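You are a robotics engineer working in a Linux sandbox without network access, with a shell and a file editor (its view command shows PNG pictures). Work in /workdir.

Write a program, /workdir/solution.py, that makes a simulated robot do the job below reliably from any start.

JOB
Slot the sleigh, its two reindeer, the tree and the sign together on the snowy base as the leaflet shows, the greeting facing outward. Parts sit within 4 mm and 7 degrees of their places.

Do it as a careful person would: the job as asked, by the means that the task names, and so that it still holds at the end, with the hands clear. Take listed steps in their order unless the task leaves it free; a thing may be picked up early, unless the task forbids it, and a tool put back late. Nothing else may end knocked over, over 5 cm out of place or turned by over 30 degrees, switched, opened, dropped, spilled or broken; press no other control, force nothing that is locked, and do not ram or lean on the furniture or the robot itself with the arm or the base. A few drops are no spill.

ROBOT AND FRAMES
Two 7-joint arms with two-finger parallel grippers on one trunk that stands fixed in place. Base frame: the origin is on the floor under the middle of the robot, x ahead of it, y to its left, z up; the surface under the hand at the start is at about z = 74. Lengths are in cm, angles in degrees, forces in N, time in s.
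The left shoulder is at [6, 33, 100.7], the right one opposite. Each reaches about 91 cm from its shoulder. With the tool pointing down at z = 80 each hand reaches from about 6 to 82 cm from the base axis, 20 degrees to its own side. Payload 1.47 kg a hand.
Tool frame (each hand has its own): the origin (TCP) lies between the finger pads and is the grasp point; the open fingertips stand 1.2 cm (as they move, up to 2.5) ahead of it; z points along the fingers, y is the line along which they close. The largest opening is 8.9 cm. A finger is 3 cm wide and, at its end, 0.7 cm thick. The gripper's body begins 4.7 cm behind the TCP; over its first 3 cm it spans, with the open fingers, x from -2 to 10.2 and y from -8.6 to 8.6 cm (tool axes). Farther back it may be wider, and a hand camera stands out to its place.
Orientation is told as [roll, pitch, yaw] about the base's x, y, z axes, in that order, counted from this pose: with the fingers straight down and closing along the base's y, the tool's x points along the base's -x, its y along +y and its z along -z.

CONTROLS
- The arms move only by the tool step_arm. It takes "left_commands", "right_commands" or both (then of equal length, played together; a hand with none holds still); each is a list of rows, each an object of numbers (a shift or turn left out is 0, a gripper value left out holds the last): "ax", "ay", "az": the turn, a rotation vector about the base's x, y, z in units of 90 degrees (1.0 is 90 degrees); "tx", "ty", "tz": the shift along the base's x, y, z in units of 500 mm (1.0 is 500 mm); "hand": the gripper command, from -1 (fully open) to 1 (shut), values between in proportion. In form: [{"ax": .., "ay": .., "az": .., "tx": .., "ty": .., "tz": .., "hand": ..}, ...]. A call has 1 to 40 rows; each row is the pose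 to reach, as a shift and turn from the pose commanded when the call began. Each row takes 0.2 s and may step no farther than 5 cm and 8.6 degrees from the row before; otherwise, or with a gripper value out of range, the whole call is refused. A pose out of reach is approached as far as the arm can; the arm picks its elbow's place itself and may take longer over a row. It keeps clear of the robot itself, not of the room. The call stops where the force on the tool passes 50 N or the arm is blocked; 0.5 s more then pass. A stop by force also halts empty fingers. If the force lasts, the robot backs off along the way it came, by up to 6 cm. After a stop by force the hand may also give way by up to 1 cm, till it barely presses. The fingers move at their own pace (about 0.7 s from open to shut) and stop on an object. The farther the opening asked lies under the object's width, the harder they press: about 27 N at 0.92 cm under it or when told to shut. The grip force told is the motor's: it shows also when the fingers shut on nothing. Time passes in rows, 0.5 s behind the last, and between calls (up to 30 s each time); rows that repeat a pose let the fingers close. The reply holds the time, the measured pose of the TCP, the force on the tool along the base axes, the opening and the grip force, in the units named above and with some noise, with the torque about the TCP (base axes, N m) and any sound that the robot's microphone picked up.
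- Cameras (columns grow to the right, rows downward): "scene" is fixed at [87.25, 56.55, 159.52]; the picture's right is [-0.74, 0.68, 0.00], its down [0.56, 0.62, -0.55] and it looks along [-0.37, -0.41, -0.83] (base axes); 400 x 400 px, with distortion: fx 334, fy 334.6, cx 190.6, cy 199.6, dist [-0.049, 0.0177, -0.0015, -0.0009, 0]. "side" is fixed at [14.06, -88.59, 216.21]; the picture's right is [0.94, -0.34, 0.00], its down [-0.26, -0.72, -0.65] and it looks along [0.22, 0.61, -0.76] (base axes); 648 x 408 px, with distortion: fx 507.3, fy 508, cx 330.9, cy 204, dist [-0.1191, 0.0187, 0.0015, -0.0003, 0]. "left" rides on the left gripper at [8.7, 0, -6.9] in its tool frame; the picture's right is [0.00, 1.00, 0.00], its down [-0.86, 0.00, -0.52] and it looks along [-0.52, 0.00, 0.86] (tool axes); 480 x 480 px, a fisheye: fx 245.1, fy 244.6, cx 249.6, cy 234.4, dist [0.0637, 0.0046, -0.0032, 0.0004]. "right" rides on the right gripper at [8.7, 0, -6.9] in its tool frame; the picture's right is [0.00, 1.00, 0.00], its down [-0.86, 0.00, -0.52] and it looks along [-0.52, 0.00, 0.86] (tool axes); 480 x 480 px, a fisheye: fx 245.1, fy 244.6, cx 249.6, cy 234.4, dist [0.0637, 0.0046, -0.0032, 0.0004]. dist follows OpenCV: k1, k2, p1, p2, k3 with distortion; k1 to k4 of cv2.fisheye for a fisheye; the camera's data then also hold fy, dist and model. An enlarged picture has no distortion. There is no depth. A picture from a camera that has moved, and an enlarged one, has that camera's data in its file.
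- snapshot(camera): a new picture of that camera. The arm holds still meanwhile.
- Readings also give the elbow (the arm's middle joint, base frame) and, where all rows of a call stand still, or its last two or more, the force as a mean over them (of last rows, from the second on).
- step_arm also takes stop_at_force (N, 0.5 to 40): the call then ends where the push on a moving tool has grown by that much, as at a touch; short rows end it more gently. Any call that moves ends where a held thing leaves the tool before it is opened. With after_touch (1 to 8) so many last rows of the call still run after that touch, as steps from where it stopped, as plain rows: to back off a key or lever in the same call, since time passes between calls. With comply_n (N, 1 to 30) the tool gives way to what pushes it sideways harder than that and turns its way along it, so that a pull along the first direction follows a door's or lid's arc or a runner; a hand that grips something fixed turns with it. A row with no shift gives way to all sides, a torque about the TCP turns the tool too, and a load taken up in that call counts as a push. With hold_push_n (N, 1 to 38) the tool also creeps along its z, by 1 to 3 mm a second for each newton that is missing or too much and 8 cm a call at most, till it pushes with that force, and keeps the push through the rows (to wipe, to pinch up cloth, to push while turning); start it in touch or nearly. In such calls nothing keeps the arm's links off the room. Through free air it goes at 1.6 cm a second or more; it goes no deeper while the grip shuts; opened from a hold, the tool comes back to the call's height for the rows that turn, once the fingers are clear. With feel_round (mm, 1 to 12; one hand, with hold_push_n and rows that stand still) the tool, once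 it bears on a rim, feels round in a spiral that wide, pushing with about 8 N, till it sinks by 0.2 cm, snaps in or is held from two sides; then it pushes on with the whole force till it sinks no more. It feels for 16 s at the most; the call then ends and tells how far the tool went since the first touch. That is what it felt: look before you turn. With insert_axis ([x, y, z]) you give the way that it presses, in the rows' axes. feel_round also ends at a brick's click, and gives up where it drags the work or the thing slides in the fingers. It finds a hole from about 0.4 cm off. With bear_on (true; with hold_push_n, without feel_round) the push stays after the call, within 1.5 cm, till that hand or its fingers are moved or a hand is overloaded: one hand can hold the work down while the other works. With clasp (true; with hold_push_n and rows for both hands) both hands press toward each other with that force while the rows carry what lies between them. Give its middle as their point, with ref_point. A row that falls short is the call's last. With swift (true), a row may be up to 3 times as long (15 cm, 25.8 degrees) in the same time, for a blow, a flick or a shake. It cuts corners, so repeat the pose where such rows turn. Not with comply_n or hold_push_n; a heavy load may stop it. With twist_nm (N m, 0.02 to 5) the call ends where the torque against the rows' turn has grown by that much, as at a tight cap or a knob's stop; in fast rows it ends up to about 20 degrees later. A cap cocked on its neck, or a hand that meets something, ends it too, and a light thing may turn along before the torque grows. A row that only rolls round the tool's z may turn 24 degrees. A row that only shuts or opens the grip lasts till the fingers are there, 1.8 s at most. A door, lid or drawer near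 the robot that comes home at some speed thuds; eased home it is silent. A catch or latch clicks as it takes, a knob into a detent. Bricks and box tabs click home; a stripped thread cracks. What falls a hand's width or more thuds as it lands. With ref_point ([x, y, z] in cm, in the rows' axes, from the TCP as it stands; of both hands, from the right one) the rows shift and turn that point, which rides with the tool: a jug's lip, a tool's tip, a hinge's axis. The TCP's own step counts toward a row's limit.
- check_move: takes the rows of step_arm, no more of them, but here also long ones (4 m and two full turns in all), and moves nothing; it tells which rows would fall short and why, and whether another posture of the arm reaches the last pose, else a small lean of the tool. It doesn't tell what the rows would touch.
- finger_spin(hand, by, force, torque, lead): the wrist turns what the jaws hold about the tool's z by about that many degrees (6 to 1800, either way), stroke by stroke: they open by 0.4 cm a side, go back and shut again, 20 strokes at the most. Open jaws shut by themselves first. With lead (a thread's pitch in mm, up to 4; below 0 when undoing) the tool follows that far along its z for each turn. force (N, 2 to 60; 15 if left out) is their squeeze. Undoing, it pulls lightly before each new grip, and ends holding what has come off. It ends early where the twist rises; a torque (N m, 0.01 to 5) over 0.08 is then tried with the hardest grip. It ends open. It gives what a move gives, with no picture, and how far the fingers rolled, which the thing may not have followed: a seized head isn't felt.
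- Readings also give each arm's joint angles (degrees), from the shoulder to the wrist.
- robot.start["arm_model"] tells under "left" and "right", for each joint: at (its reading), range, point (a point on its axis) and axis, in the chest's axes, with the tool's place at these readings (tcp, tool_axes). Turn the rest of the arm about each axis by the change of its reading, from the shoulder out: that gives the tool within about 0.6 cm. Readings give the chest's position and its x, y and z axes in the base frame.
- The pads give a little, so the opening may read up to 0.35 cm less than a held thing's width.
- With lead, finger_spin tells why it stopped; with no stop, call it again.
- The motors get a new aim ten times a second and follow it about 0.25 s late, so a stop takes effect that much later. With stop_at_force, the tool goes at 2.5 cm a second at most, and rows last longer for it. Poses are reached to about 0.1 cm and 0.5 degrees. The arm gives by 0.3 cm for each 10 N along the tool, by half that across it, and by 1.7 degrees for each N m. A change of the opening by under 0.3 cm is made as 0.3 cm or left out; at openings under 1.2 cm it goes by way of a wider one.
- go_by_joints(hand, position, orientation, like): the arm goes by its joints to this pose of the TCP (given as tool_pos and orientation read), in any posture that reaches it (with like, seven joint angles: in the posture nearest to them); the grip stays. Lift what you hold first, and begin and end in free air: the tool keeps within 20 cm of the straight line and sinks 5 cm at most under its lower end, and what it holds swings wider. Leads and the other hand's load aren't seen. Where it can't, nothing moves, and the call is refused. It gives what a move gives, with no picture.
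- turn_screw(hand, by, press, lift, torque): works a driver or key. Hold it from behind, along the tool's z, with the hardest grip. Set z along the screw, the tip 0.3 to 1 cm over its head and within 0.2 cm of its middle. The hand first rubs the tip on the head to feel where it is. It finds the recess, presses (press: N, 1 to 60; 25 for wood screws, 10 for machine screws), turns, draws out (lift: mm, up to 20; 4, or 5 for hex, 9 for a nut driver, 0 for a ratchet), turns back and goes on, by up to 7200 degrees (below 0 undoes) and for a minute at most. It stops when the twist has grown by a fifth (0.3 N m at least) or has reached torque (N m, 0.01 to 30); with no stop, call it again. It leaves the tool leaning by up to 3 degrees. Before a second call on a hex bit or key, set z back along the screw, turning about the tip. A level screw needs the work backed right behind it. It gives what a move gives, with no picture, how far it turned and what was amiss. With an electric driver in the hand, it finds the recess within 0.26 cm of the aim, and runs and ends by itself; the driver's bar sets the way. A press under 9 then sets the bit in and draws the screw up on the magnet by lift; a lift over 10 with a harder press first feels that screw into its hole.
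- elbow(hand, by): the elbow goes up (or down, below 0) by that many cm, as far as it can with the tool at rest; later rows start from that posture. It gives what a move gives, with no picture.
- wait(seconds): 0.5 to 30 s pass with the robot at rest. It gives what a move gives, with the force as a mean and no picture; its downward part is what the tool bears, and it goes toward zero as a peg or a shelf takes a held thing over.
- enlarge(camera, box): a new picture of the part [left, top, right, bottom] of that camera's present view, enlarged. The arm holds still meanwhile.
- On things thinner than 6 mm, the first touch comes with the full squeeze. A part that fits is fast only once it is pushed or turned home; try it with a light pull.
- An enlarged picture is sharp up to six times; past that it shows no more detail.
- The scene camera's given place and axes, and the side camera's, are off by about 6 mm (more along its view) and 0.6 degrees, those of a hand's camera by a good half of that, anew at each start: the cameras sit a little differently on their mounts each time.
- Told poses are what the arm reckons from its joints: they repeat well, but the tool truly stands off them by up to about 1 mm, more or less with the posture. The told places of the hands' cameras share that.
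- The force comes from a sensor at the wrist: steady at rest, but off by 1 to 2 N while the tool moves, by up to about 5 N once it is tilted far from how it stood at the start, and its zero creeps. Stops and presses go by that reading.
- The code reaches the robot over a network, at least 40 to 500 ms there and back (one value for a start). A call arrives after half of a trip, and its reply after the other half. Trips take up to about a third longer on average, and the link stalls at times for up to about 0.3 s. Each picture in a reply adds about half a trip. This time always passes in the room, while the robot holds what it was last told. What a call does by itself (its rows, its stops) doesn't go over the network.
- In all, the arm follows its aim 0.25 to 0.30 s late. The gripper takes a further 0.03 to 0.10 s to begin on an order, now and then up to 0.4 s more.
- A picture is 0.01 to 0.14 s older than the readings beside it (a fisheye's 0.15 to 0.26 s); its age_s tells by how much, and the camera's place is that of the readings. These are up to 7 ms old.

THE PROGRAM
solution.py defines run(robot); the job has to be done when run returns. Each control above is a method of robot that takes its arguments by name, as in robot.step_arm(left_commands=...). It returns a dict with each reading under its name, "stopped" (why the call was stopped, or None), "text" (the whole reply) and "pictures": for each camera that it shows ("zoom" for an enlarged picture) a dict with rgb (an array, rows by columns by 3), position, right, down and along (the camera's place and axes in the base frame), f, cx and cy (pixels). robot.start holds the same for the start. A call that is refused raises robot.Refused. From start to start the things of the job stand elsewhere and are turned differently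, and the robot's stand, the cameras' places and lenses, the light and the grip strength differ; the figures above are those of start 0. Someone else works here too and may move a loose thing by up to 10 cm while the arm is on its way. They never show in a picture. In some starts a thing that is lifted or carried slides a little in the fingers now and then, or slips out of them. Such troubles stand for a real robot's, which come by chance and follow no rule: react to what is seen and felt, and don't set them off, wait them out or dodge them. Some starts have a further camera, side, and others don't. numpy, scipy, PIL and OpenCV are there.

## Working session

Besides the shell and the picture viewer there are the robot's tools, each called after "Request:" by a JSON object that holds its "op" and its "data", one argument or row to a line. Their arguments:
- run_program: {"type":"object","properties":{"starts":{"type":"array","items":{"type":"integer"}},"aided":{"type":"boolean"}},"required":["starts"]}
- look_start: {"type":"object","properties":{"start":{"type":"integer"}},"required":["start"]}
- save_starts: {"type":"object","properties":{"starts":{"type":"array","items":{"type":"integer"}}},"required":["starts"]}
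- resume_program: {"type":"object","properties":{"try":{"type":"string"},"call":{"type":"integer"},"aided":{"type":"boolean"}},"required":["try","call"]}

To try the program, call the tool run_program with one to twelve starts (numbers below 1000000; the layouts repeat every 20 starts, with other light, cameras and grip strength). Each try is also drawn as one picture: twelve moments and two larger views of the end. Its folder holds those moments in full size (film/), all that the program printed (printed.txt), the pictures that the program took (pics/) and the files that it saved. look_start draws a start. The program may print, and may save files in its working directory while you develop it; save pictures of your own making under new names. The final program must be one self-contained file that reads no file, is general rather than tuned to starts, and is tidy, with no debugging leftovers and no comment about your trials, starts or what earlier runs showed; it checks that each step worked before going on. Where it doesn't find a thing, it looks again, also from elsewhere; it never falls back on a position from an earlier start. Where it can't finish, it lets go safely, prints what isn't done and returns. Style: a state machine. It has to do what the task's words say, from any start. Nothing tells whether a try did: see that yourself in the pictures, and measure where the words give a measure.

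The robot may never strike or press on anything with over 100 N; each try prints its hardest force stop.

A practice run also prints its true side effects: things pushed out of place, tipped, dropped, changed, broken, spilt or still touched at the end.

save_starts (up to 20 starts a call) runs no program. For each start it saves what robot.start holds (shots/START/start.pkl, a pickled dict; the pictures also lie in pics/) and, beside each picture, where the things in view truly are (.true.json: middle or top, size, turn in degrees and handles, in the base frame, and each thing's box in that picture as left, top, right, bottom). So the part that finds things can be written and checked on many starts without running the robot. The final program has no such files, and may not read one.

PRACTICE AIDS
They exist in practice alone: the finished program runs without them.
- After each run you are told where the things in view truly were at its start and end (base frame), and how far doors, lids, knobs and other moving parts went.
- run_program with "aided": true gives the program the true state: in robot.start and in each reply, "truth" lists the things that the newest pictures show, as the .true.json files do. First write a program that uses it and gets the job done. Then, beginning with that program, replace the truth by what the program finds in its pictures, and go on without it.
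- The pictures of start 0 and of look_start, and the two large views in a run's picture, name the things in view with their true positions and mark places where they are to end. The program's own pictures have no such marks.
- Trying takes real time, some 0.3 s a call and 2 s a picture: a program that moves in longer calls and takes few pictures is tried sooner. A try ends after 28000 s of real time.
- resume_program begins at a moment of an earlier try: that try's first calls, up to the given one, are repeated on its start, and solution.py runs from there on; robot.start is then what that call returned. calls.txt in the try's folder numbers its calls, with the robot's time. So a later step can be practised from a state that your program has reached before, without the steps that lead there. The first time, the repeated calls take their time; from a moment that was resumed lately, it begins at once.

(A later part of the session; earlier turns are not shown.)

```bash
cd /workdir; cat src/c_arm.py
```

```text
# ------------------------------------------------------------------ the arms

FULL_OPENING, PLATE_OPENING = 8.88, 1.3
SHOULDER = np.array([6, 33, 0])
WRIST_BACK, WRIST_OFFSET, ARM_LENGTH = 24.7, 7.6, 64.8
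PARKING = (34, 50, 101, -90)
EASY_POSTURE = [0, 0, 0, 110, 0, 75, 60]


class Trouble(Exception):
    """A step did not work."""


class Dropped(Trouble):
    """The part has left the fingers."""


def tool_at(position, yaw, tilt=(0, 0)):
    """The tool pointing down at this yaw, then tilted about the x and y of the base frame."""
    return pose(position, (*tilt, 0)) @ flat(0, 0, 0, yaw) @ DOWN


def tilt_of(T):
    return angle_between(T[..., :3, 2], -UP)


def yaw_and_tilt(T):
    tilt = unit(np.cross(-UP, T[:3, 2])) * tilt_of(T)
    return yaw_of(pose(turn=-tilt) @ T @ DOWN), tilt[:2]


def difference(T, start):
    """The shift and the turn, along the base axes, that lead from start to T."""
    return T[:3, 3] - start[:3, 3], turn_of(T @ inv(start))


def bridged(start, poses):
    """The poses, with more between them wherever a step is too long for one row."""
    rows = []
    for T in poses:
        shift, turn = difference(T, start)
        count = int(max(np.linalg.norm(shift) / 4.9, np.linalg.norm(turn) / 8.5)) + 1
        rows += [pose(start[:3, 3] + a * shift, a * turn) @ pose(-start[:3, 3]) @ start for a in np.arange(1, count) / count]
        rows.append(T)
        start = T
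    return rows


def gap_to_line(points, a, b):
    """How near, seen from above, these points come to the line from a to b."""
    points, way = np.atleast_2d(points)[:, :2] - a[:2], b[:2] - a[:2]
    along = np.clip(points @ way / (way @ way + 1e-9), 0, 1)
    return np.linalg.norm(points - along[:, None] * way, axis=1).min()


class Arm:
    """One arm with its gripper and camera. A held part has the arm as its parent."""

    def __init__(self, rig, side):
        self.rig, self.side = rig, side
        self.sign = 1 if side == 'left' else -1
        self.shoulder = SHOULDER * [1, self.sign, 1] + rig.robot.start['chest position']
        self.lens = Lens(rig.robot.start['pictures'][side])
        self.mount_error = np.eye(4)
        self.held, self.held_width = None, 0.
        self.read(rig.robot.start)
        self.aim = self.pose

    def read(self, reply):
        readings = {key[len(self.side) + 1:]: value for key, value in reply.items() if key.startswith(self.side)}
        if 'tool_pos' not in readings:
            return
        self.width, self.joints = readings['width'], np.array(readings['joint angles'])
        turn = Rotation.from_euler('xyz', readings['orientation'], degrees=True).as_rotvec(degrees=True)
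        self.body = Body('hand', hand_solids(self.rounded_width), 2)
        self.body.local = pose(readings['tool_pos'], turn) @ DOWN

    @property
    def pose(self):
        return self.body.pose

    @property
    def rounded_width(self):
        return round(float(np.clip(self.width, 0, FULL_OPENING)), 1)

    @property
    def other(self):
        return self.rig.arms['right' if self.side == 'left' else 'left']

    @property
    def is_wound(self):
        """Whether the empty arm has got into a posture with joints near their ends."""
        return self.held is None and (abs(self.joints[[0, 1, 2, 4]]) > [115, 90, 115, 115]).any()

    def on_own_side(self, x, y, z, yaw):
        """A pose given for the left arm, mirrored for the right one."""
        return tool_at((x, self.sign * y, z), self.sign * yaw)

    # -- what it can reach; T may be a stack of poses

    def span(self, T):
        """The line from the shoulder to the wrist."""
        return T[..., :3, 3] - WRIST_BACK * T[..., :3, 2] - self.shoulder

    def slack(self, T):
        """By how much the arm is longer than this pose needs."""
        along, across = (self.span(T) * T[..., :3, 2]).sum(-1), np.cross(self.span(T), T[..., :3, 2])
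        return ARM_LENGTH - np.hypot(along, np.linalg.norm(across, axis=-1) - WRIST_OFFSET)

    def forearm(self, T):
        """About how the forearm points, along the tool's axes, with the elbow up."""
        span = self.span(T)
        bend = np.sqrt(np.maximum(ARM_LENGTH ** 2 - (span ** 2).sum(-1, keepdims=True), 1))
        way = unit(span - bend * unit(np.cross(np.cross(span, UP), span)))
        return np.einsum('...i,...ij->j...', way, T[..., :3, :3])

    def roll_at(self, T):
        """About where the last joint stands at this pose; its range ends short of half a turn."""
        x, y, _ = self.forearm(T)
        return wrap(180 - self.sign * np.degrees(np.arctan2(y, -x)))

    def strain(self, T):
        """A cost for a last joint near its ends, a straight wrist, and an arm that is stretched, folded or drawn in."""
        span, slack = self.span(T), self.slack(T)
        excesses = [np.maximum(abs(self.roll_at(T)) - 125, 0) ** 2 / 200, 25 * (self.forearm(T)[2] - .85), .3 * (1.5 - slack),
                    .4 * (slack - 41), .5 * (20 - np.hypot(span[..., 0], span[..., 1])), .6 * (4 - span[..., 0])]
        return np.maximum(excesses, 0).sum(0)

    def leaned(self, T, slack=1.):
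        """The pose with the wrist leaned toward the shoulder as far as it takes to reach it with this slack."""
        axis = unit(np.cross(T[:3, 3] - self.shoulder, UP))
        out = T.copy()
        for angle in np.arange(.5, 45, .5):
            if self.slack(out) >= slack:
                break
            out[:3, :3] = pose(turn=axis * angle)[:3, :3] @ T[:3, :3]
        return out

    def hang(self, poses):
        """How far, at most, the hand and its load hang below the TCP at these poses."""
        points = np.vstack([hand_points(self.rounded_width), hand_points(PLATE_OPENING)])
        if self.held is not None:
            points = np.vstack([points, apply(self.held.local, self.held.rim)])
        return -(points @ np.array(poses)[:, 2, :3].T).min()

    def clear_height(self, T):
        """The height of the TCP at which the hand and its load pass over everything on the way to T."""
        top = max(self.rig.obstacles(self.held)[:, 2].max(), TABLE_Z + 11)
        return top + self.hang([self.pose] + self.line(self.pose, T, self.joints[6])) + 2

    # -- moving

    def step(self, rows, end=None, **options):
        """Plays the rows, which lead to the given end. Returns why they stopped early, or None.

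        Rows count from the commanded pose, which is kept as aim; readings only nudge that.
        """
        stopped = self.rig.call('step_arm', **{self.side + '_commands': rows}, **options)['stopped']
        if stopped or 'hold_push_n' in options:
            self.aim = self.pose
        elif end is not None:
            shift, turn = difference(self.pose, end)
            gain = .12 if np.linalg.norm(shift) < .4 and np.linalg.norm(turn) < 2 else 1
            self.aim = pose(end[:3, 3] + gain * shift, gain * turn) @ pose(-end[:3, 3]) @ end
        self.rig.check_loads()
        return stopped

    def follow(self, poses, opening=None, **options):
        """Goes through the poses, one to a row. Returns why it stopped early, or None."""
        while poses:
            poses, rows = bridged(self.aim, poses), []
            for T in poses[:40]:
                shift, turn = difference(T, self.aim)
                if np.linalg.norm(turn) > 160:
                    break
                rows.append(dict(zip(('tx', 'ty', 'tz', 'ax', 'ay', 'az'), map(float, np.r_[shift / 50, turn / 90]))))
            if opening is not None:
                rows[0]['hand'] = float(1 - 2 * opening / FULL_OPENING)
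            stopped = self.step(rows, poses[len(rows) - 1], **options)
            if stopped:
                return stopped
            poses = poses[len(rows):]
        return None

    def line(self, start, end, roll=None, pace=4.0):
        """Rows along the straight line; from this roll they turn the way that keeps the last joint in range."""
        (yaw, tilt), (end_yaw, end_tilt) = yaw_and_tilt(start), yaw_and_tilt(end)
        shift, spin = end[:3, 3] - start[:3, 3], wrap(end_yaw - yaw)

        def at(share):
            return self.leaned(tool_at(start[:3, 3] + share * shift, yaw + share * spin, tilt + share * (end_tilt - tilt)))

        if roll is not None:
            rolls = self.roll_at(np.array([at(share) for share in np.linspace(0, 1, 16)]))
            spin -= 360 * self.sign * round((roll + wrap(np.diff(np.r_[roll, rolls])).sum()) / 360)
        count = int(max(np.linalg.norm(shift) * 8 / pace, abs(spin), np.linalg.norm(end_tilt - tilt), 1))
        fine = [at(share) for share in np.arange(1, count + 1) / count]
        sizes = [max(np.linalg.norm(d) / pace, np.linalg.norm(w) / 7) for d, w in map(difference, fine, [start] + fine)]
        done = np.cumsum(sizes)
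        rows = int(np.ceil(done[-1] * 1.15 + 1))
        marks = done[-1] * (np.arange(1, rows) - .5) / max(rows - 1, 1)
        return [fine[k] for k in np.searchsorted(done, marks)] + [fine[-1]]

    @staticmethod
    def must(stopped):
        if stopped:
            raise Trouble(stopped)

    def move(self, T, pace=3.0, **options):
        """A short straight move. Returns why it stopped early, or None."""
        return self.follow(self.line(self.pose, T, pace=pace), **options)

    def go(self, poses, opening=None):
        """Follows the poses, slowly and feeling its way if they may come near a leaflet."""
        wary = self.rig.overhang(np.array(poses)).max() > 0
        return self.follow(poses, opening, **({'stop_at_force': 10} if wary else {}))

    def travel(self, T, opening=None):
        """Goes up to a height that clears everything, across, and down to T."""
        if self.is_wound:
            self.unwind()
        self.other.make_way(self.pose[:3, 3], T[:3, 3])
        self.fly(T, opening)

    def fly(self, T, opening=None):
        start, clear = self.pose, self.clear_height(T)
        up, over, poses = start, at_height(T, max(T[2, 3], clear)), []
        if clear > start[2, 3] + .3:
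            up = at_height(start, clear)
            poses = self.line(start, up, pace=3)
            if opening is not None:
                self.must(self.go(poses))
                poses = []
        poses += self.line(up, over, self.joints[6])
        if over[2, 3] > T[2, 3] + .3:
            poses += self.line(over, T, pace=3)
        self.must(self.go(poses + poses[-1:], opening))
        shift, turn = difference(poses[-1], self.pose)
        if np.linalg.norm(shift) > 1.5 or np.linalg.norm(turn) > 4:
            raise Trouble('the ' + self.side + ' arm did not get there')

    def park(self):
        parking = self.on_own_side(*PARKING)
        if self.is_wound:
            self.unwind()
        elif np.linalg.norm(self.pose[:3, 3] - parking[:3, 3]) > 3:
            self.fly(parking)

    def make_way(self, start, end):
        """Parks the arm if the other hand would come near it on this line."""
        hand = apply(self.pose, [[0, 0, 0], [0, 0, -WRIST_BACK]])
        if self.held is None and gap_to_line(hand, start, end) < min(20, gap_to_line(hand, start, start) - 1):
            self.park()

    def unwind(self):
        """Parks the arm in a posture that leaves all its joints room to turn."""
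        parking = self.on_own_side(*PARKING)
        height = max(self.clear_height(parking) + 6, parking[2, 3])
        if self.pose[2, 3] < height - 3:
            self.move(at_height(self.pose, height))
        orientation = Rotation.from_matrix((parking @ DOWN)[:3, :3]).as_euler('xyz', degrees=True)
        try:
            self.rig.call('go_by_joints', hand=self.side, position=at_height(parking, height)[:3, 3].tolist(),
                          orientation=orientation.tolist(), like=EASY_POSTURE)
            self.aim = self.pose
        except Trouble:
            self.fly(parking)

    def grip(self, opening):
        self.step([{'hand': float(1 - 2 * opening / FULL_OPENING)}])

    def take(self, part, grasp):
        """Notes that the pads hold the part, which they have drawn into line with this grasp."""
        error = inv(self.pose) @ part.pose @ grasp
        if isinstance(part.parent, Arm):
            part.parent.held = None
        part.attach(self, pose(error[:3, 3] * [1, 0, 1], turn_of(error) * [0, 1, 0]) @ inv(grasp))
        self.held, self.held_width, part.shelved = part, self.width, False

    # -- looking

    def view(self, picture):
        return View(picture, self, self.pose, [arm.body for arm in self.rig.arms.values()])

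    def snapshot(self):
        return self.view(self.rig.call('snapshot', camera=self.side)['pictures'][self.side])

    def look(self, point, size=290):
        """An enlarged picture of so many of the fisheye's pixels round this point."""
        pixel = self.lens.pixels(apply(inv(self.pose @ CAMERA_MOUNT @ self.mount_error), point))
        middle = np.clip(pixel, size / 2, 480 - size / 2)
        box = [int(value) for value in np.r_[middle - size / 2, middle + size / 2]]
        return self.view(self.rig.call('enlarge', camera=self.side, box=box)['pictures']['zoom'])


class Rig:
    """The robot, its two arms, and the things that it knows of."""

    def __init__(self, robot):
        self.robot = robot
        self.arms = {side: Arm(self, side) for side in ('left', 'right')}
        self.base = make_base()
        self.racks = {side: make_rack(side) for side in self.arms}
        self.slabs = [self.base, *self.racks.values()]
        self.edge, self.far = 30.0, 75.0
        self.parts = []
        for kind, side, home, goal, mates in LEAFLET:
            self.parts.append(Part(kind, self.racks[side], home, goal, [self.parts[k] for k in mates]))

    def call(self, control, **arguments):
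        try:
            reply = getattr(self.robot, control)(**arguments)
        except self.robot.Refused as refusal:
            raise Trouble(str(refusal)) from refusal
        for arm in self.arms.values():
            arm.read(reply)
        return reply

    def check_loads(self):
        for arm in self.arms.values():
            if arm.held is not None and arm.width < max(arm.held_width / 2, arm.held_width - .7):
                part, arm.held = arm.held, None
                part.lose()
                raise Dropped('the ' + part.name + ' slipped out')

    def group(self, slab):
        """The base or a rack with the parts that stand or lie on it."""
        return [slab] + [part for part in self.parts if part.parent is slab]

    @property
    def scene(self):
        """All bodies whose places are known."""
        return [body for body in self.slabs + self.parts
                if body.local is not None and (not isinstance(body.parent, Body) or body.parent.local is not None)]

    def obstacles(self, *but):
        """Points all over the parts."""
        parts = [body for body in self.scene if isinstance(body, Part) and body not in but]
        return np.vstack([apply(part.pose, part.surface) for part in parts] + [[0, 0, TABLE_Z]])

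    def ground(self, points, margin=0.):
        """The height of the table, the base or a rack under each point."""
        return np.max([slab.heights(points, margin) for slab in self.slabs], 0)

    def overhang(self, T, free=0):
        """How far the hand, at these poses, reaches into the space behind the work, where leaflets lean back.

        That space begins at the base's far end, or farther off where the table is known to be free.
        """
        x, _, z = np.moveaxis(T[..., :3, :3] @ HOUSING.T + T[..., :3, 3:], -2, 0)
        return np.maximum((x - .53 * (z - TABLE_Z)).max(-1) - max(self.far, free), 0)
```

```bash
cd /workdir; cut -c1-170 src/a_model.py
```

```text
"""Slots the laser-cut sleigh scene together on its snowy base.

Lengths are in cm, angles in degrees and forces in N. A pose is a 4 x 4 matrix.
"""
import collections
import functools
import itertools

import cv2
import numpy as np
from scipy.optimize import least_squares, linprog
from scipy.spatial import cKDTree
from scipy.spatial.transform import Rotation

# ------------------------------------------------------------------ poses


def pose(position=(0, 0, 0), turn=(0, 0, 0)):
    """The pose with this position and this rotation vector."""
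    T = np.eye(4)
    T[:3, :3] = cv2.Rodrigues(np.radians(np.array(turn, float)))[0]
    T[:3, 3] = position
    return T


def flat(x, y, z=0, yaw=0):
    return pose((x, y, z), (0, 0, yaw))


def twist(six):
    return pose(six[:3], six[3:])


def inv(T):
    out = np.eye(4)
    out[:3, :3] = T[:3, :3].T
    out[:3, 3] = -T[:3, :3].T @ T[:3, 3]
    return out


def apply(T, points):
    return np.asarray(points, float) @ T[:3, :3].T + T[:3, 3]


def turn_of(T):
    return Rotation.from_matrix(T[:3, :3]).as_rotvec(degrees=True)


def yaw_of(T):
    return float(np.degrees(np.arctan2(T[1, 0], T[0, 0])))


def wrap(angle):
    return (angle + 180) % 360 - 180


def unit(v):
    return v / np.maximum(np.linalg.norm(v, axis=-1, keepdims=True), 1e-9)


def raised(T, dz):
    return flat(0, 0, dz) @ T


def at_height(T, z):
    return raised(T, z - T[2, 3])


def shifted(T, shift):
    return pose(shift) @ T


def angle_between(a, b):
    return np.degrees(np.arccos(np.clip((unit(a) * unit(b)).sum(-1), -1, 1)))


UP = np.array([0, 0, 1.])
DOWN = pose(turn=(0, 180, 0))
UPRIGHT = pose(turn=(90, 0, 0))
OVER = pose(turn=(180, 0, 0))

# ------------------------------------------------------------------ shapes

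COLOURS = {
    'table': (.68, .68, .68), 'snow': (.90, .89, .88), 'burnt': (.12, .11, .10),
    'brown': (.45, .27, .11), 'green': (.14, .32, .13), 'yellow': (.50, .38, .06),
    'tan': (.62, .50, .36), 'amber': (.50, .27, .09), 'rack': (.35, .36, .37),
    'rail': (.45, .48, .50), 'shade': (.13, .15, .16), 'pad': (.10, .10, .10),
    'unknown': (np.nan,) * 3,
}
SHADE = {name: k for k, name in enumerate(COLOURS)}
GRAIN = 0.02


def loop(text):
    return np.array([point.split(',') for point in text.split()], float)


def mirrored(text):
    """A symmetric outline from its right half, which starts and ends on the axis."""
    half = loop(text)
    return np.vstack([half, half[-2:0:-1] * [-1, 1]])


def oblong(x, y, length, width):
    return np.array([[-1, -1], [1, -1], [1, 1], [-1, 1]]) * [length / 2, width / 2] + [x, y]


class Solid:
    """An outline with holes, drawn out from lo to hi along the third axis of its frame."""

    def __init__(self, loops, lo, hi, face, side, frame=np.eye(4), spacing=0.15):
        self.loops, self.frame = loops, frame
        self.face, self.side = SHADE[face], SHADE[side]
        self.lo, self.hi = np.r_[loops[0].min(0), lo], np.r_[loops[0].max(0), hi]
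        self.mask = None
        if len(loops) > 1 or len(loops[0]) > 4:
            columns, rows = np.ceil((self.hi - self.lo)[:2] / GRAIN).astype(int) + 1
            self.mask = np.zeros((rows, columns), np.uint8)
            cv2.fillPoly(self.mask, [np.rint((c - self.lo[:2]) / GRAIN).astype(np.int32) for c in loops], 1)
        points, tangents = [], []
        for corners in loops:
            for a, b in zip(corners, np.roll(corners, -1, 0)):
                length = np.linalg.norm(b - a)
                count = max(1, round(length / (spacing if length < 10 else .4)))
                points += [a + (b - a) * (k + .5) / count for k in range(count)]
                tangents += [(b - a) / length] * count
        self.rim = apply(frame, np.vstack([np.c_[points, np.full(len(points), z)] for z in (lo, hi)]))
        self.tangents = np.tile(np.c_[tangents, np.zeros(len(points))] @ frame[:3, :3].T, (2, 1))

    def grid(self, spacing, margin=0.):
        """Evenly spaced points on and round the outline's plane."""
        xs, ys = (np.arange(self.lo[k] - margin + spacing / 2, self.hi[k] + margin, spacing) for k in (0, 1))
        return np.array(list(itertools.product(xs, ys, [0.])))

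    def covers(self, xy):
        cell = np.rint((xy - self.lo[:2]) / GRAIN).astype(int)
        rows, columns = self.mask.shape
        within = (cell >= 0).all(-1) & (cell < [columns, rows]).all(-1)
        return within & (self.mask[cell[..., 1].clip(0, rows - 1), cell[..., 0].clip(0, columns - 1)] > 0)


def block(xs, ys, zs, face, side=None):
    outline = oblong(np.mean(xs), np.mean(ys), abs(xs[1] - xs[0]), abs(ys[1] - ys[0]))
    return Solid([outline], min(zs), max(zs), face, side or face, spacing=0.4)


class Body:
    """A rigid thing. Its pose is kept relative to its parent, so it moves along with that."""

    def __init__(self, name, solids, traced=None):
        self.name, self.solids = name, solids
        self.parent, self.local = None, None
        traced = solids[:traced]
        self.rim = np.vstack([solid.rim for solid in traced])
        self.tangents = np.vstack([solid.tangents for solid in traced])

    @property
    def pose(self):
        return self.local if self.parent is None else self.parent.pose @ self.local

    @property
    def far_end(self):
        return apply(self.pose, self.rim)[:, 0].max()

    @property
    def lighting(self):
        """How bright the faces and the sides are, against their listed colours."""
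        return 1, 1

    def attach(self, parent, local=None):
        world = self.pose if local is None else None
        self.parent = parent
        self.local = local if local is not None else (world if parent is None else inv(parent.pose) @ world)


class Slab(Body):
    """The base or a rack, which stands loose on the table. Its frame lies in its top."""

    def __init__(self, name, solids, size, traced=None):
        super().__init__(name, solids, traced)
        self.size, self.drawn = size, 0.
        self.lows, self.highs = np.array([solid.lo for solid in solids]), np.array([solid.hi for solid in solids])

    def heights(self, points, margin=0.):
        """The height of its top under each point or within the margin of it, or else that of the table."""
        local = apply(inv(self.pose), points)[:, None, :2]
        over = ((local > self.lows[:, :2] - margin) & (local < self.highs[:, :2] + margin)).all(2)
        return np.where(over, self.pose[2, 3] + self.highs[:, 2], TABLE_Z).max(1)


# ------------------------------------------------------------------ the kit

PLY = 0.3
TABLE_Z = 74.0
BASE_SIZE = (38.0, 14.0, 1.6)
RACK_SIZE = (19.94, 25.94, 1.3)
RAIL_LENGTH, RAIL_HEIGHT, RAIL_GAP, RAIL_SPAN = 19.45, 0.8, 0.16, 0.76
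SLOTS = ([oblong(x, y, 1.85, .325) for x in (-6.7, 1.3) for y in (-2.5, 2.5)]
         + [oblong(-15.2, 1.4, 1.85, .325), oblong(-2.2, -5.7, 4.45, .325)]
         + [oblong(x, y, .325, 3.05) for x, y in ((10.7, -3), (13.9, -3), (12.1, 3.2), (15.3, 3.2))])
RACK_ROWS = {'left': (-11, -6.6, -2.2, 2.2, 6.6, 11), 'right': (-2.2, 2.2, 6.6, 11)}

OUTLINES = {
    'wall': [
        loop('-8.24,9.6 -8.23,9.05 -7.96,8.61 -7.7,8.43 -7.03,8.25 -6.48,5.87 -5.97,4.55 -5.42,3.82 -4.45,3.14 '
             '-4.82,2.59 -5.24,2.13 -6.21,1.53 -6.72,1.51 -6.91,1.79 -7.15,1.89 -7.56,1.77 -7.75,1.4 -7.66,1.08 '
             '-7.35,.9 -4.9,.9 -4.9,.2 -4.75,0 -3.25,0 -3.1,.2 -3.1,.9 3.1,.9 3.1,.2 3.25,0 4.75,0 4.9,.2 4.9,.9 '
             '6.62,.9 7.99,1.12 8.66,1.41 9.25,1.94 9.57,2.86 9.47,3.53 9.13,3.98 8.59,4.21 8.13,4.21 7.7,3.95 '
             '7.36,3.25 7.55,2.87 7.98,2.86 8.17,3.1 8.33,3.63 8.67,3.54 8.9,3.24 8.94,2.88 8.76,2.38 8.48,2.07 '
             '7.9,1.75 7.22,1.59 6.36,1.56 5.62,2.22 5.03,3.05 5.6,3.45 6.13,3.94 6.65,4.96 7.02,6.15 7.12,6.79 '
             '6.96,7.22 6.56,7.55 6.14,7.6 5.36,7.34 5.23,6.98 5.23,5.52 4.91,5.52 4.91,6.91 4.78,7.18 4.33,6.93 '
             '3.52,6.21 3.09,6.05 2.58,6 2.44,5.78 2.44,4.02 2.12,4.02 2.12,5.78 1.98,6 -1.42,6 -1.56,5.78 '
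             '-1.56,4.02 -1.88,4.02 -1.88,5.78 -2.02,6 -2.5,6.06 -3.16,6.43 -3.89,7.78 -4.15,8.1 -4.44,8.27 '
             '-4.56,8.09 -4.56,6.31 -4.88,6.31 -4.88,8.06 -5,8.28 -5,8.49 -5.45,8.82 -6.17,9.92 -6.7,10.25 '
             '-7.32,10.29 -7.9,10.05'),
        loop('-2.98,2.98 -2.76,2.19 -3.82,1.52 -5.16,1.52 -4.45,2.24 -3.89,2.98'),
        loop('-.39,2.51 -.39,2.16 -.69,1.53 -2.89,1.53 -1.88,2.45 -1.35,2.8 -.75,2.8'),
        loop('.97,2.51 1.33,2.8 1.93,2.8 2.46,2.45 3.46,1.53 1.27,1.53 .97,2.16'),
        loop('3.57,2.98 4.44,2.98 5.02,2.2 5.56,1.53 4.34,1.53 3.34,2.19'),
        loop('-.24,3 .82,3 .54,2.44 .76,1.53 -.2,1.53 .04,2.44'),
        loop('-7.03,9.5 -6.35,9.01 -5.98,8.3 -5.74,7.14 -5.73,5.87 -6.07,7.55 -6.56,8.87'),
        loop('.3,5.32 .51,4.9 .98,4.84 .65,4.52 .72,4.03 .3,4.24 -.13,4.03 -.06,4.52 -.39,4.84 .08,4.9')],
    'bearer': [
        mirrored('0,0 2.2,0 2.34,.22 2.34,1 2.66,1 2.66,.22 2.8,0 3.3,0 3.3,1.9 .7,1.9 .7,2.13 .53,2.3 0,2.3')],
    'seat': [oblong(0, 0, 5.6, 4.6), oblong(-2, 0, .35, 1.45), oblong(2, 0, .35, 1.45)],
    'backrest': [
        mirrored('0,0 2.2,0 2.34,.22 2.34,1.8 2.66,1.8 2.66,.22 2.8,0 3.3,0 3.3,3.8 3,4.17 2.65,4.48 2.25,4.66 '
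                 '1.4,4.77 .92,4.93 .54,5.16 0,5.6'),
        mirrored('0,2.9 .45,2.63 .33,3.14 .73,3.49 .2,3.53 0,4.02')],
    'dashboard': [
        mirrored('0,0 2.2,0 2.34,.22 2.34,1.8 2.66,1.8 2.66,.22 2.8,0 3.3,0 3.3,3.1 2.5,3.5 1.6,3.8 .8,3.92 0,3.95'),
        mirrored('0,2.18 .3,2.3 .42,2.6 .3,2.9 0,3.02')],
    'leg': [
        mirrored('0,0 1.35,0 1.5,.22 1.5,.97 1.43,1.5 1.4,2.3 1.53,3.75 1.52,4.37 1.4,5 1.28,5.28 1.05,5.56 '
                 '.65,5.7 .32,5.7 .16,5.48 .16,4.7 0,4.7'),
        mirrored('0,1 .78,1 .58,2.7 0,3.35')],
    'body': [
        loop('4.6,4.26 4.4,4.44 3.49,4.79 3,5.19 2.68,5.19 2.56,5 2.56,4.42 2.24,4.42 2.24,5 2.1,5.2 1.8,5.2 '
             '1.64,4.96 1.48,4.48 1.48,4.18 1.59,3.89 1.16,3.02 .69,2.43 -3.12,2.43 -3.46,2.36 -4,2.79 -4.22,3.22 '
             '-4.44,3.27 -4.64,2.64 -4.44,2.14 -3.87,1.64 -3.85,.63 -3.67,.3 -3.43,.12 -2.87,.02 -2.74,.24 -2.74,1 '
             '-2.42,1 -2.42,.23 -2.26,0 .34,0 .5,.24 .5,1 .82,1 .82,.24 .98,0 1.55,0 1.91,.21 2.13,.55 2.18,.95 '
             '2.17,1.69 2.61,2.67 2.84,3.38 4.29,3.59 4.6,3.85')],
    'antlers': [
        mirrored('0,.8 .16,.8 .16,.23 .28,0 .83,0 .85,.87 1.6,1.03 1.71,1.2 1.57,1.43 .9,1.45 1.38,1.88 1.9,2.51 '
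                 '2.35,2.57 2.6,2.71 2.9,3.23 2.85,3.48 2.63,3.5 2.37,3.08 2.13,2.96 2.31,3.74 2.25,4.45 2.08,4.52 '
                 '1.93,4.4 1.8,3.52 1.36,2.76 1.21,3.38 .94,3.83 .77,4.01 .56,3.95 .52,3.76 .8,3.12 .9,2.33 '
                 '.14,1.74 0,1.74')],
    'short tree': [
        mirrored('0,0 .75,0 .9,.2 .9,1.8 3.3,1.8 1.8,4.1 2.68,4.1 1.3,6.5 1.97,6.5 .9,8.5 .3,8.5 .17,8.28 '
                 '.17,4.7 0,4.7')],
    'tall tree': [
        mirrored('0,3.8 .17,3.8 .17,.22 .3,0 .88,0 .88,.9 3.3,.9 1.8,3.2 2.68,3.2 1.3,5.6 1.97,5.6 .8,7.8 1.2,7.8 '
                 '.53,10 .28,10 .17,9.8 .17,9.3 0,9.3')],
    'star': [mirrored('0,1.42 .16,1.42 .16,.85 .29,.65 .3,.47 1.18,0 .97,1.34 1.9,2.28 .6,2.47 0,3.62')],
    'sign': [mirrored('0,0 2.05,0 2.2,.2 2.2,.9 4.1,.9 4.38,1.02 4.5,1.3 4.5,2.5 4.38,2.8 4.1,2.9 0,2.9')],
}
FINISH = {'antlers': ('tan', 'amber'), 'sign': ('tan', 'amber'), 'star': ('yellow', 'burnt'),
          'short tree': ('green', 'burnt'), 'tall tree': ('green', 'burnt')}
ONE_WAY = ('wall', 'body', 'sign')

# How far above its place a part first meets its mates, and how far the joint then slides.
JOINTS = {'wall': (.9, .9), 'bearer': (3, 1), 'seat': (1.2, .4), 'backrest': (3.9, 1.8), 'dashboard': (3.5, 1.8),
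          'leg': (.9, .9), 'body': (2, 1), 'antlers': (1.6, .8), 'short tree': (.9, .9), 'tall tree': (7.6, 3.8),
          'star': (2.1, .8), 'sign': (.9, .9)}

# In the leaflet's order: kind, rack, place in the rack, place on the base, and the steps that it builds on.
LEAFLET = [
    ('wall', 'left', flat(-.5, 6.6), flat(-2.7, 2.5, -.9), ()),
    ('wall', 'left', flat(-.5, 11), flat(-2.7, -2.5, -.9), ()),
    ('bearer', 'left', flat(-5, -11), flat(-4.42, 0, 2.12, 90), (0, 1)),
    ('bearer', 'left', flat(5, -11), flat(-.42, 0, 2.12, 90), (0, 1)),
    ('seat', 'right', flat(0, -9.3, .95), flat(-2.42, 0, 4.17), (2, 3)),
    ('backrest', 'left', flat(-5, -2.2), flat(-7.42, 0, 3.66, 90), (0, 1)),
    ('dashboard', 'left', flat(5, -2.2), flat(2.37, 0, 2.98, 90), (0, 1)),
    ('leg', 'right', flat(-7, -2.2), flat(10.7, -3, -.9, 90), ()),
    ('leg', 'right', flat(0, -2.2), flat(13.9, -3, -.9, 90), ()),
    ('leg', 'right', flat(7, -2.2), flat(12.1, 3.2, -.9, 90), ()),
    ('leg', 'right', flat(7, 2.2), flat(15.3, 3.2, -.9, 90), ()),
    ('body', 'right', flat(-3.65, 6.6), flat(13.26, -3, 2.8), (7, 8)),
    ('body', 'right', flat(3.85, 11), flat(14.66, 3.2, 2.8), (9, 10)),
    ('antlers', 'right', flat(-3, 2.2), flat(15.66, -3, 6.42, 90), (11,)),
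    ('antlers', 'right', flat(-6, 11), flat(17.06, 3.2, 6.42, 90), (12,)),
    ('short tree', 'left', flat(-5, 2.2), flat(-15.2, 1.4, -.9), ()),
    ('tall tree', 'left', flat(5, 2.2), flat(-15.2, 1.4, 0, 90), (15,)),
    ('star', 'left', flat(6.8, -6.6), flat(-15.2, 1.4, 7.88), (16,)),
    ('sign', 'left', flat(-4, -6.6), flat(-2.2, -5.7, -.9), ()),
]


class Part(Body):
    """A plywood part. Its x runs along it and its z upward; all but the seat stand on edge."""

    def __init__(self, kind, rack, home, goal, mates):
        face, side = FINISH.get(kind, ('brown', 'burnt'))
        frame = np.eye(4) if kind == 'seat' else UPRIGHT
        self.plate = plate = Solid(OUTLINES[kind], -PLY / 2, PLY / 2, face, side, frame)
        super().__init__(kind, [plate])
        inside = plate.grid(.4)
        inside = inside[plate.covers(inside[:, :2])]
        self.surface = np.vstack([self.rim] + [apply(frame, inside + [0, 0, z]) for z in (-PLY / 2, PLY / 2)])
        self.normal = frame[:3, 2]
        self.rack, self.home, self.goal, self.mates = rack, home, goal, mates
        self.travel, self.depth = JOINTS[kind]
        self.attach(rack, home)
        self.middle = (self.rim.min(0) + self.rim.max(0)) / 2
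        self.top = np.array([0, 0, self.rim[:, 2].max()])
        self.shelved, self.last_pose, self.missed = True, None, []

    @property
    def centre(self):
        return apply(self.pose, self.middle)

    @property
    def goals(self):
        """The poses on the base that are right for this part."""
        return [self.goal] if self.name in ONE_WAY else [self.goal, self.goal @ flat(0, 0, 0, 180)]

    def misfit(self, base):
        """The shift of its middle and the angle by which it stands off its place."""
        errors = [inv(base.pose @ goal) @ self.pose for goal in self.goals]
        error = min(errors, key=lambda T: np.linalg.norm(turn_of(T)))
        return apply(error, self.middle) - self.middle, np.linalg.norm(turn_of(error))

    def is_home(self, base):
        """Whether it stands well within the tolerances; antlers are held to less, as they show a leaning reindeer."""
        shift, angle = self.misfit(base)
        return np.linalg.norm(shift) < (.22 if self.name == 'antlers' else .32) and angle < 5.8

    def is_slotted(self, base):
        """Whether it stands in its slots, be it askew or not pushed home."""
        shift, angle = self.misfit(base)
        return abs(shift[:2]).max() < .8 and shift[2] < self.depth and angle < 15

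    def lose(self):
        if self.local is not None:
            self.last_pose = self.pose
        self.parent, self.local, self.shelved = None, None, False

    @property
    def lighting(self):
        upward = abs(self.pose[2, :3] @ self.normal)
        return 1 + .75 * upward, 1 - .4 * upward


def make_base():
    length, width, height = BASE_SIZE
    top = Solid([oblong(0, 0, length, width)] + SLOTS, -.9, 0, 'snow', 'burnt')
    bottom = block((-length / 2, length / 2), (-width / 2, width / 2), (-height, -.9), 'burnt')
    base = Slab('base', [top, bottom], BASE_SIZE, 1)
    upper = base.rim[:, 2] == 0
    base.rim, base.tangents = base.rim[upper], base.tangents[upper]
    return base


def make_rack(side):
    length, width, height = RACK_SIZE
    solids = [block((-length / 2, length / 2), (-width / 2, width / 2), (-height, 0), 'rack', 'shade')]
    along = (-RAIL_LENGTH / 2, RAIL_LENGTH / 2)
    for row, sign in itertools.product(RACK_ROWS[side], (-1, 1)):
        solids.append(block(along, (row + sign * RAIL_GAP, row + sign * RAIL_SPAN), (0, RAIL_HEIGHT), 'rail', 'shade'))
    if side == 'right':
        solids += [block((x - .3, x + .3), (-10.8, -7.8), (0, RAIL_HEIGHT), 'rail', 'shade') for x in (-1.7, 1.7)]
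    rack = Slab(side + ' rack', solids, RACK_SIZE)
    rack.side = side
    return rack


# ------------------------------------------------------------------ the hand

CAMERA_MOUNT = np.array([[0, -.8559, -.5171, 8.68], [1, 0, 0, 0], [0, -.5171, .8559, -6.99], [0, 0, 0, 1]])
PAD_WIDTH, PAD_THICKNESS, PAD_LENGTH = 3.1, 0.72, 3.9


def tip_lead(width):
    """How far the fingertips stand ahead of the TCP at this opening."""
    return np.sqrt(32.5 - (width / 2 - .75) ** 2) - 3.15


def hand_boxes(width):
    """The gripper as boxes (x range, y range, z range) in the tool frame; the pads come first."""
    tip, half = tip_lead(width), width / 2
    boxes = [((-PAD_WIDTH / 2, PAD_WIDTH / 2), (half, half + PAD_THICKNESS), (tip - PAD_LENGTH, tip)),
             ((-.85, .85), (half + .7, half + 1.35), (tip - PAD_LENGTH, tip - .8)),
             ((-1.35, 1.35), (min(half, 1) + .2, half + 1.8), (-4.7, tip - PAD_LENGTH)),
             ((-1, 1), (half + 1.8, half + 3.2), (-4.7, tip - 4.8)),
             ((-.7, .7), (half + 3.2, min(half + 5, 8.6)), (-8, tip - 5.8))]
    boxes = [(xs, (sign * ys[0], sign * ys[1]), zs) for xs, ys, zs in boxes for sign in (-1, 1)]
    return boxes + [((-2.2, 2.9), (-5.2, 5.2), (-8, -4.7)), ((-5, 3.6), (-5.2, 5.2), (-22, -8)),
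                    ((7.4, 11), (-1.4, 1.4), (-10.2, -6.6))]


@functools.lru_cache(maxsize=None)
def hand_extents(width):
    """The middles and the half sizes of the gripper's boxes."""
    boxes = np.array(hand_boxes(width))
    return boxes.mean(2), np.ptp(boxes, axis=2) / 2


@functools.lru_cache(maxsize=None)
def hand_points(width):
    """Points along all edges of the gripper's boxes."""
    points = []
    for box in hand_boxes(width):
        for a, b in itertools.combinations(np.array(list(itertools.product(*box))), 2):
            if (a != b).sum() == 1:
                points.append(np.linspace(a, b, int(abs(b - a).max() / .8) + 2))
    return np.unique(np.vstack(points), axis=0)


HOUSING = np.array([corner for box in hand_boxes(0)[-3:] for corner in itertools.product(*box)])


@functools.lru_cache(maxsize=None)
def hand_solids(width):
    return [block(*box, 'pad' if k < 2 else 'unknown') for k, box in enumerate(hand_boxes(width)[:-1])]
```

```bash
cd /workdir; cat dev/footer.py dev/h_drop.py dev/l1.py dev/show.py dev/s1.py dev/lib.py; ls runs | tail -12
```

```text
# ---- development aids
import pickle, sys, time, traceback
np.set_printoptions(precision=2, suppress=True, linewidth=220)
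_log = open('log.txt', 'w'); _S = dict(t=0, n=0, job=None, calls=0)
def log(*a): print('%6.1f' % _S['t'], *a, file=_log, flush=True)
def _par(b): return None if b.parent is None else getattr(b.parent, 'name', None) or b.parent.side
_view = Arm.view
def view(self, picture):
    v = _view(self, picture); _S['n'] += 1; v.n = _S['n']; v.rgb = picture['rgb']; g = self.rig
    p = {k: w for k, w in picture.items() if k != 'rgb'}; p['png'] = cv2.imencode('.png', picture['rgb'])[1]
    v.rec = dict(truth=_S.get('truth'), pic=p, side=self.side, t=_S['t'], state=_S.get('state'), part=_S.get('part'),
                 arms={s: (a.pose, a.width, a.mount_error) for s, a in g.arms.items()}, edge=g.edge, far=g.far,
                 bodies=[(_par(b), b.local) for b in (g.base, *g.racks.values(), *g.parts)], goals=[p.goal for p in g.parts])
    pickle.dump(v.rec, open('v%03d.pkl' % v.n, 'wb'))
    return v
Arm.view = view
_fit = fit
def fit(views, targets, scene, place, priors, spans=None, reach=4):
    t = time.process_time(); m = _fit(views, targets, scene, place, priors, spans, reach)
    log('   fit', sys._getframe(1).f_code.co_name, [v.n for v in views], targets[0].name, 'x', m.x, 'sp', m.spread, 'share %.2f' % m.share(), m.count(), 'sup', m.support)
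    return m
_call = Rig.call
def call(self, control, **kw):
    _S['calls'] += 1
    if _S['calls'] > _S.get('cap', 1000): raise SystemExit('call cap')
    try: r = _call(self, control, **kw)
    except Trouble as e: log('REFUSED', control, e); raise
    _S['t'] = r.get('t', _S['t'])
    if control not in ('snapshot', 'enlarge'):
        side = kw.get('hand') or ('left' if 'left_commands' in kw else 'right'); a = self.arms[side]; j = _S['job']; extra = ''
        if a.held is not None and j.plan.goal is not None and _S.get('state') in ('aim', 'insert', 'feel'):
            e = inv(self.base.pose @ j.plan.goal) @ a.held.pose; extra = 'err %s %s' % ((10 * e[:3, 3]).round(1), turn_of(e).round(1))
        txt = [l.replace('the force on the tool changed by as much as was asked', 'FORCE')[:70] for l in r['text'].split('\n') if not l.startswith(('left', 'right', 'chest', 't:'))]
        log('  ', side, len(kw.get(side + '_commands', [])) or control, {k: v for k, v in kw.items() if k in ('stop_at_force', 'feel_round')} or '', a.pose[:3, 3], 'tilt %d' % tilt_of(a.pose), 'j', a.joints.round().astype(int), 'r%d' % a.roll_at(a.pose), 'w', a.width, 'F', np.array(r[side + '_wrist_force']), extra, txt or '')
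    if 'truth' in r and control in ('snapshot', 'enlarge'):
        _S['truth'] = r['truth']['things'] if isinstance(r['truth'], dict) else r['truth']
    return r
Rig.call = call
def _true(p):
    c = [t for t in _S.get('truth') or [] if p.name.rstrip('s') in t['name']]
    if c and p.local is not None:
        t = min(c, key=lambda t: np.linalg.norm(t['centre'] - p.centre)); z = apply(p.pose, p.rim)[:, 2]
        log('   TRUE', p.name, ((t['centre'] - p.centre) @ p.pose[:3, :3]).round(1), t['centre'], t['yaw'], t['tilt'], t['foot_top_z'], 'model %.1f %.1f' % (z.min(), z.max()))
def _dump(j):
    g = j.rig; ix = lambda p: None if p is None else g.parts.index(p)
    pl = lambda p: p and (p.arm.side, *p[1:])
    return dict(bodies=[(_par(b), b.local) for b in g.slabs + g.parts], drawn=[s.drawn for s in g.slabs], edge=g.edge, far=g.far,
                parts=[(p.goal, p.shelved, p.last_pose) for p in g.parts], mounts={s: (a.mount_error, a.held_width, a.aim) for s, a in g.arms.items()},
                todo=[ix(p) for p in j.todo], part=ix(j.part), sighted=ix(j.sighted), plan=pl(j.plan), meeting=pl(j.meeting), lean=j.lean, catches=j.catches)
_states = {}
def _wrap(name, f):
    def g(self, *a):
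        _S['job'] = self; _S['state'] = name; _S['part'] = self.part and self.rig.parts.index(self.part); t0 = time.process_time()
        log(name.upper(), self.part and (self.part.name, _S['part']), '#%d' % _S['calls'])
        if name in ('choose', 'carry', 'meet', 'aim'):
            _states[_S['calls'], name] = _dump(self); pickle.dump(_states, open('states.pkl', 'wb'))
        try: return f(self, *a)
        except Trouble as e: log('TROUBLE', e); raise
        except Exception: log('CRASH', traceback.format_exc()); raise
        finally:
            if time.process_time() - t0 > 4: log('   cpu %.0f s' % (time.process_time() - t0))
            if name in ('carry', 'aim', 'gauge', 'check', 'seek', 'meet', 'hand_over', 'approach') and self.part: _true(self.part)
            if name == 'choose' and self.part and self.plan and not self.part.shelved and self.sighted is self.part:
                T = self.part.pose @ self.plan.grasp
                log('   plan', self.plan.arm.side, 'w %.2f' % self.plan.width, 'direct' if self.plan.goal is not None else 'relay', 'at', self.plan.grasp[:3, 3], 'z', self.plan.grasp[:3, 2], 'y', self.plan.grasp[:3, 1], 'tilt %d' % tilt_of(T))
            if name == 'seek' and self.part.local is not None:
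                p = self.part; log('   found', p.centre, 'slope %d' % np.degrees(np.arccos(min(1, abs(p.pose[2, :3] @ p.normal)))), 'up', p.pose[:3, 2], 'on', _par(p))
            if name in ('calibrate',): log('mounts', [np.r_[a.mount_error[:3, 3], turn_of(a.mount_error)] for a in self.rig.arms.values()])
            if name in ('survey', 'draw_base', 'draw_rack', 'calibrate', 'restore'): log('slabs', [b.local is not None and np.r_[b.pose[:3, 3], yaw_of(b.pose)] for b in self.rig.slabs], self.rig.edge)
    g.__name__ = name
    return g
_HELPERS = ('run', 'places', 'rack_excess', 'base_is_far', 'post_watcher', 'tries', 'redo')
def _wrap_all():
    for _n, _f in list(vars(Job).items()):
        if callable(_f) and _n not in _HELPERS and not _n.startswith('_'): setattr(Job, _n, _wrap(_n, _f))
# practice harness: lets parts fall on the way, to exercise the recovery
_travel = Arm.travel; _H = dict(done=set())
_S['cap'] = 1500
_ODDS = [.3, .3, .2, .2, .5, .25, .25, .1, .1, .1, .1, .4, .4, .5, .5, .6, .6, .6, .7]
def _htravel(self, T, opening=None):
    if 'rng' not in _H:
        st = self.rig.robot.start; _H['rng'] = np.random.default_rng(int(st['pictures']['left']['rgb'].astype(int).sum()) % 100000)
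        _H['set'] = {k for k in range(19) if _H['rng'].random() < _ODDS[k]}; log('DROPSET', _H['set'])
    if self.held is not None and _S.get('state') == 'carry' and _S['part'] in _H['set'] - _H['done']:
        _H['done'].add(_S['part']); a = _H['rng'].uniform(-.15, 1.0)
        self.other.make_way(self.pose[:3, 3], T[:3, 3])
        up = at_height(self.pose, self.clear_height(T)); rows = self.line(self.pose, up, pace=3); over = self.line(up, at_height(T, up[2, 3]), self.joints[6])
        self.follow(rows[:max(1, int(len(rows) * (1 + a / .15)))] if a < 0 else rows + over[:int(a * len(over)) + 1])
        w = self.held_width; self.grip(w + 1); self.grip(0)
    return _travel(self, T, opening)
Arm.travel = _htravel
_choose = Job.choose
def _hchoose(self):
    if 'flip' not in _H and 'rng' in _H:
        _H['flip'] = _H['rng'].random() < .6; s = self.rig.parts[18]; log('FLIP', _H['flip'])
        if _H['flip']: s.local = s.home = s.home @ flat(0, 0, 0, 180)
    nxt = _choose(self); p = self.part
    if nxt == self.approach and not p.shelved and not self.tries(self.tow) and abs(p.pose[2, :3] @ p.normal) > .75 and _H['rng'].random() < .5:
        log('FORCED tow'); return self.tow
    return nxt
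Job.choose = _hchoose
from lib import *
def views_of(run,ns):
    g,v=rec(run,ns[0]); vs=[v]+[rec(run,n,g)[1] for n in ns[1:]]; return g,vs
def truth_near(v,p):
    c=[t for t in v.rec['truth'] or [] if p.name.rstrip('s') in t['name']]
    m=apply(p.pose,p.middle); return min(c,key=lambda t:np.linalg.norm(t['centre']-m)) if c else None
def cropv(g,v,p,h=60,k=2):
    c=v.pixels(apply(p.pose,p.middle)); im=overlay(v,[p],g.scene,k); x,y=(np.clip(c,h,480-h)*k).astype(int); return im[y-h*k:y+h*k,x-h*k:x+h*k]
if __name__=='__main__':
  ims=[]
  for run,n in (('012_start10',92),('012_start20',38),('012_start32',32),('012_start32',58),('012_start34',77),('012_start10',77)):
    g,vs=views_of(run,range(n,n+4)); p=g.parts[vs[0].rec['part']]; t=time.time()
    sil=[Silhouette(v,p,g.scene) for v in vs]; t1=time.time(); L=likely_poses(p,sil,6); print(run,p.name,len(crossings(sil)),'%.1f %.1f'%(t1-t,time.time()-t1))
    res=[]
    for sc,T in L:
        p.attach(None,T); m=fit(vs,[p],g.scene,slider(p,range(6),p.middle),(.3,.3,.3,6,6,6),reach=5)
        print('   %.2f'%sc,m.x,'share %.2f'%m.share(),m.count(),apply(p.pose,p.middle),'tilt %.0f'%np.degrees(np.arccos(abs(p.pose[2,:3]@p.normal))),'up',p.pose[:3,2].round(2),'low %.2f'%apply(p.pose,p.rim)[:,2].min()); res.append((m.share()+sc/4,p.pose))
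    p.attach(None,max(res,key=lambda r:r[0])[1]); t=truth_near(vs[-1],p); print('   true',t and (t['centre'],t['tilt'],t['foot_top_z']))
    ims+=[cropv(g,v,p,50) for v in vs]
  save('s.png',ims,8)
from lib import *
run=sys.argv[1]; raw='raw' in sys.argv; ims=[]; ns=[a for a in sys.argv[2:] if a!='raw']
for n in ns:
    g,v=rec(run,int(n)); k=2 if len(ns)<=4 else 1
    im=cv2.resize(v.rgb,None,fx=k,fy=k,interpolation=cv2.INTER_CUBIC) if raw else overlay(v,g.scene,g.scene,k)
    cv2.putText(im,'%s %s %s'%(n,v.rec['state'],v.rec['part']),(5,18),0,.6,(255,0,255),2); ims.append(im)
save('s.png',ims,min(len(ims),2 if len(ns)<=4 else 4))
from l1 import *
run,n=sys.argv[1],int(sys.argv[2]); g,vs=views_of(run,range(n,n+4)); p=g.parts[vs[0].rec['part']]; print(p.name,g.far,[r.pose[:3,3] for r in g.slabs])
sil=[Silhouette(v,p,g.scene) for v in vs]; print([len(s.rays) for s in sil],crossings(sil)[:12])
st=Stencil(p); starts=[(T,None) for _,T in likely_poses(p,sil,6)]+[(p.rack.pose@p.home,(2,0,1,0,10,0))]; res=[]
for T,spans in starts:
    p.attach(None,T); m=fit(vs,[p],g.scene,slider(p,range(6),p.middle),(.4,.3,.4,6,6,6),spans,5)
    f=st.score(sil,p.pose[None,:3,:3],apply(p.pose,st.middle)[None])[0]; print(p.centre,'share %.2f n %d filled %.2f'%(m.share(),m.count(),f),m.x); res.append((m.share()+f/4,p.pose))
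p.attach(None,max(res,key=lambda r:r[0])[1] if len(sys.argv)<4 else res[-1][1]); ims=[]; ev=[]
for v,s in zip(vs,sil):
    ims.append(cropv(g,v,p,50,4)); c=v.pixels(p.centre); x,y=np.clip(c,50,430).astype(int)
    ev.append(cv2.resize(np.dstack([(s.evidence[y-50:y+50,x-50:x+50]*127+128).astype(np.uint8)]*3),(400,400)))
save('s.png',ims+ev,4)
import sys,glob,pickle,json,time,os
import numpy as np
np.set_printoptions(precision=3,suppress=True,linewidth=200)
for _f in sorted(glob.glob('/workdir/src/[a-z]_*.py')): exec(compile(open(_f).read(),_f,'exec'))
def load(pat): return [pickle.load(open(f,'rb')) for f in sorted(glob.glob(pat))]
def toolT(r,h):
    T=np.eye(4); T[:3,:3]=Rotation.from_euler('xyz',r[h+'_orientation'],degrees=True).as_matrix(); T=T@DOWN; T[:3,3]=r[h+'_tool_pos']; return T
class FakeArm:
    def __init__(s,six=np.zeros(6)): s.mount_error=twist(np.array(six,float))
CAL0={'left':FakeArm([-0.231,-0.424,-0.075,0.19,-0.791,-0.135]),'right':FakeArm([-0.254,0.194,0.498,-0.026,-0.208,0.221])}
def handbody(r,h):
    b=Body(h+' hand',hand_solids(r[h+'_width']),2); b.local=toolT(r,h); return b
def mkview(p,arms=CAL0,r=None):
    r=r or p['read']; h=min(('left','right'),key=lambda h:np.linalg.norm((toolT(r,h)@CAMERA_MOUNT)[:3,3]-p['position']))
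    v=View(p,arms[h],toolT(r,h),[handbody(r,k) for k in('left','right')]); v.rgb=p['rgb']; v.side=h; return v
def overlay(v,targets,scene,k=2,gamma=.8):
    im=cv2.resize(((v.rgb/255.)**gamma*255).astype(np.uint8),None,fx=k,fy=k,interpolation=cv2.INTER_CUBIC)
    e=Edges(v,targets,scene)
    if len(e):
        o,f=e.measure(3)
        for p,a,b in zip(e.pixels,o,f):
            cv2.circle(im,tuple(np.rint(((p+.5)*k-.5)*16).astype(int)),12,(0,255,0) if b and abs(a)<.7 else (255,255,0) if b and abs(a)<1.5 else (255,0,0),-1,cv2.LINE_AA,4)
    return im
def save(name,ims,n=2):
    ims=list(ims)
    while len(ims)%n: ims.append(ims[0]*0)
    cv2.imwrite('/workdir/tmp/'+name,np.vstack([np.hstack(ims[i:i+n]) for i in range(0,len(ims),n)])[...,::-1])
def world():
    base=make_base(); racks={s:make_rack(s) for s in('left','right')}
    parts=[Part(k,racks[r],a,b,c) for k,r,a,b,c in LEAFLET]; return base,racks,parts

class Rb:
    class Refused(Exception): pass
    start=pickle.load(open('/workdir/shots/0/start.pkl','rb'))
def rundir(run): return glob.glob(f'/workdir/runs/{run}')[0] if '_' in str(run) else glob.glob(f'/workdir/runs/{int(run):03d}_*')[0]
def rec(run,n,g=None):
    r=pickle.load(open(f'{rundir(run)}/v{n:03d}.pkl','rb')); fresh=g is None; g=g or Rig(Rb())
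    for s,(T,w,M) in r['arms'].items():
        a=g.arms[s]; a.width=w; a.body=Body('hand',hand_solids(round(float(np.clip(w,0,8.88)),1)),2); a.body.local=T
        if fresh: a.mount_error=M
    if fresh:
        names={'base':g.base,'left rack':g.racks['left'],'right rack':g.racks['right'],None:None,**g.arms}
        for b,(par,L) in zip((g.base,*g.racks.values(),*g.parts),r['bodies']):
            b.parent,b.local=names[par],L
            if par in g.arms: g.arms[par].held=b
        for b,G in zip(g.parts,r.get('goals',[])): b.goal=G
        for b in g.parts: b.shelved=b.parent is b.rack and abs(b.local-b.home)[:3,:3].max()<1e-6
        g.edge=r.get('edge',25); g.far=r.get('far',73)
    p=dict(r['pic']); p['rgb']=cv2.imdecode(p['png'],1); v=g.arms[r['side']].view(p); v.rgb=p['rgb']; v.rec=r
    return g,v

def layout(n):
    """a Job whose slabs stand as in shots/n"""
    class R(Rb): start=pickle.load(open(f'/workdir/shots/{n}/start.pkl','rb'))
    j=Job(R()); g=j.rig; th=json.load(open(f'/workdir/shots/{n}/pics/000_scene.true.json'))['things']
    get=lambda k:[t for t in th if k in t['name']][0]
    b=get('snowy'); g.base.local=flat(*b['centre'][:2],75.6,b['yaw'])
    for side,key,ix in (('left','backrest',5),('right','sleigh seat',4)):
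        t=get(key); p=g.parts[ix]; T=flat(0,0,0,t['yaw']); c=apply(T@p.home,p.middle)
        g.racks[side].local=flat(t['centre'][0]-c[0],t['centre'][1]-c[1],75.3,t['yaw'])
    g.edge=21; g.far=g.base.far_end; return j,g
020_start37
021_start38
021_start39
022_start41
022_start42
022_start44
022_start47
023_start41
024_start41
024_start49
024_start52
024_start53
```

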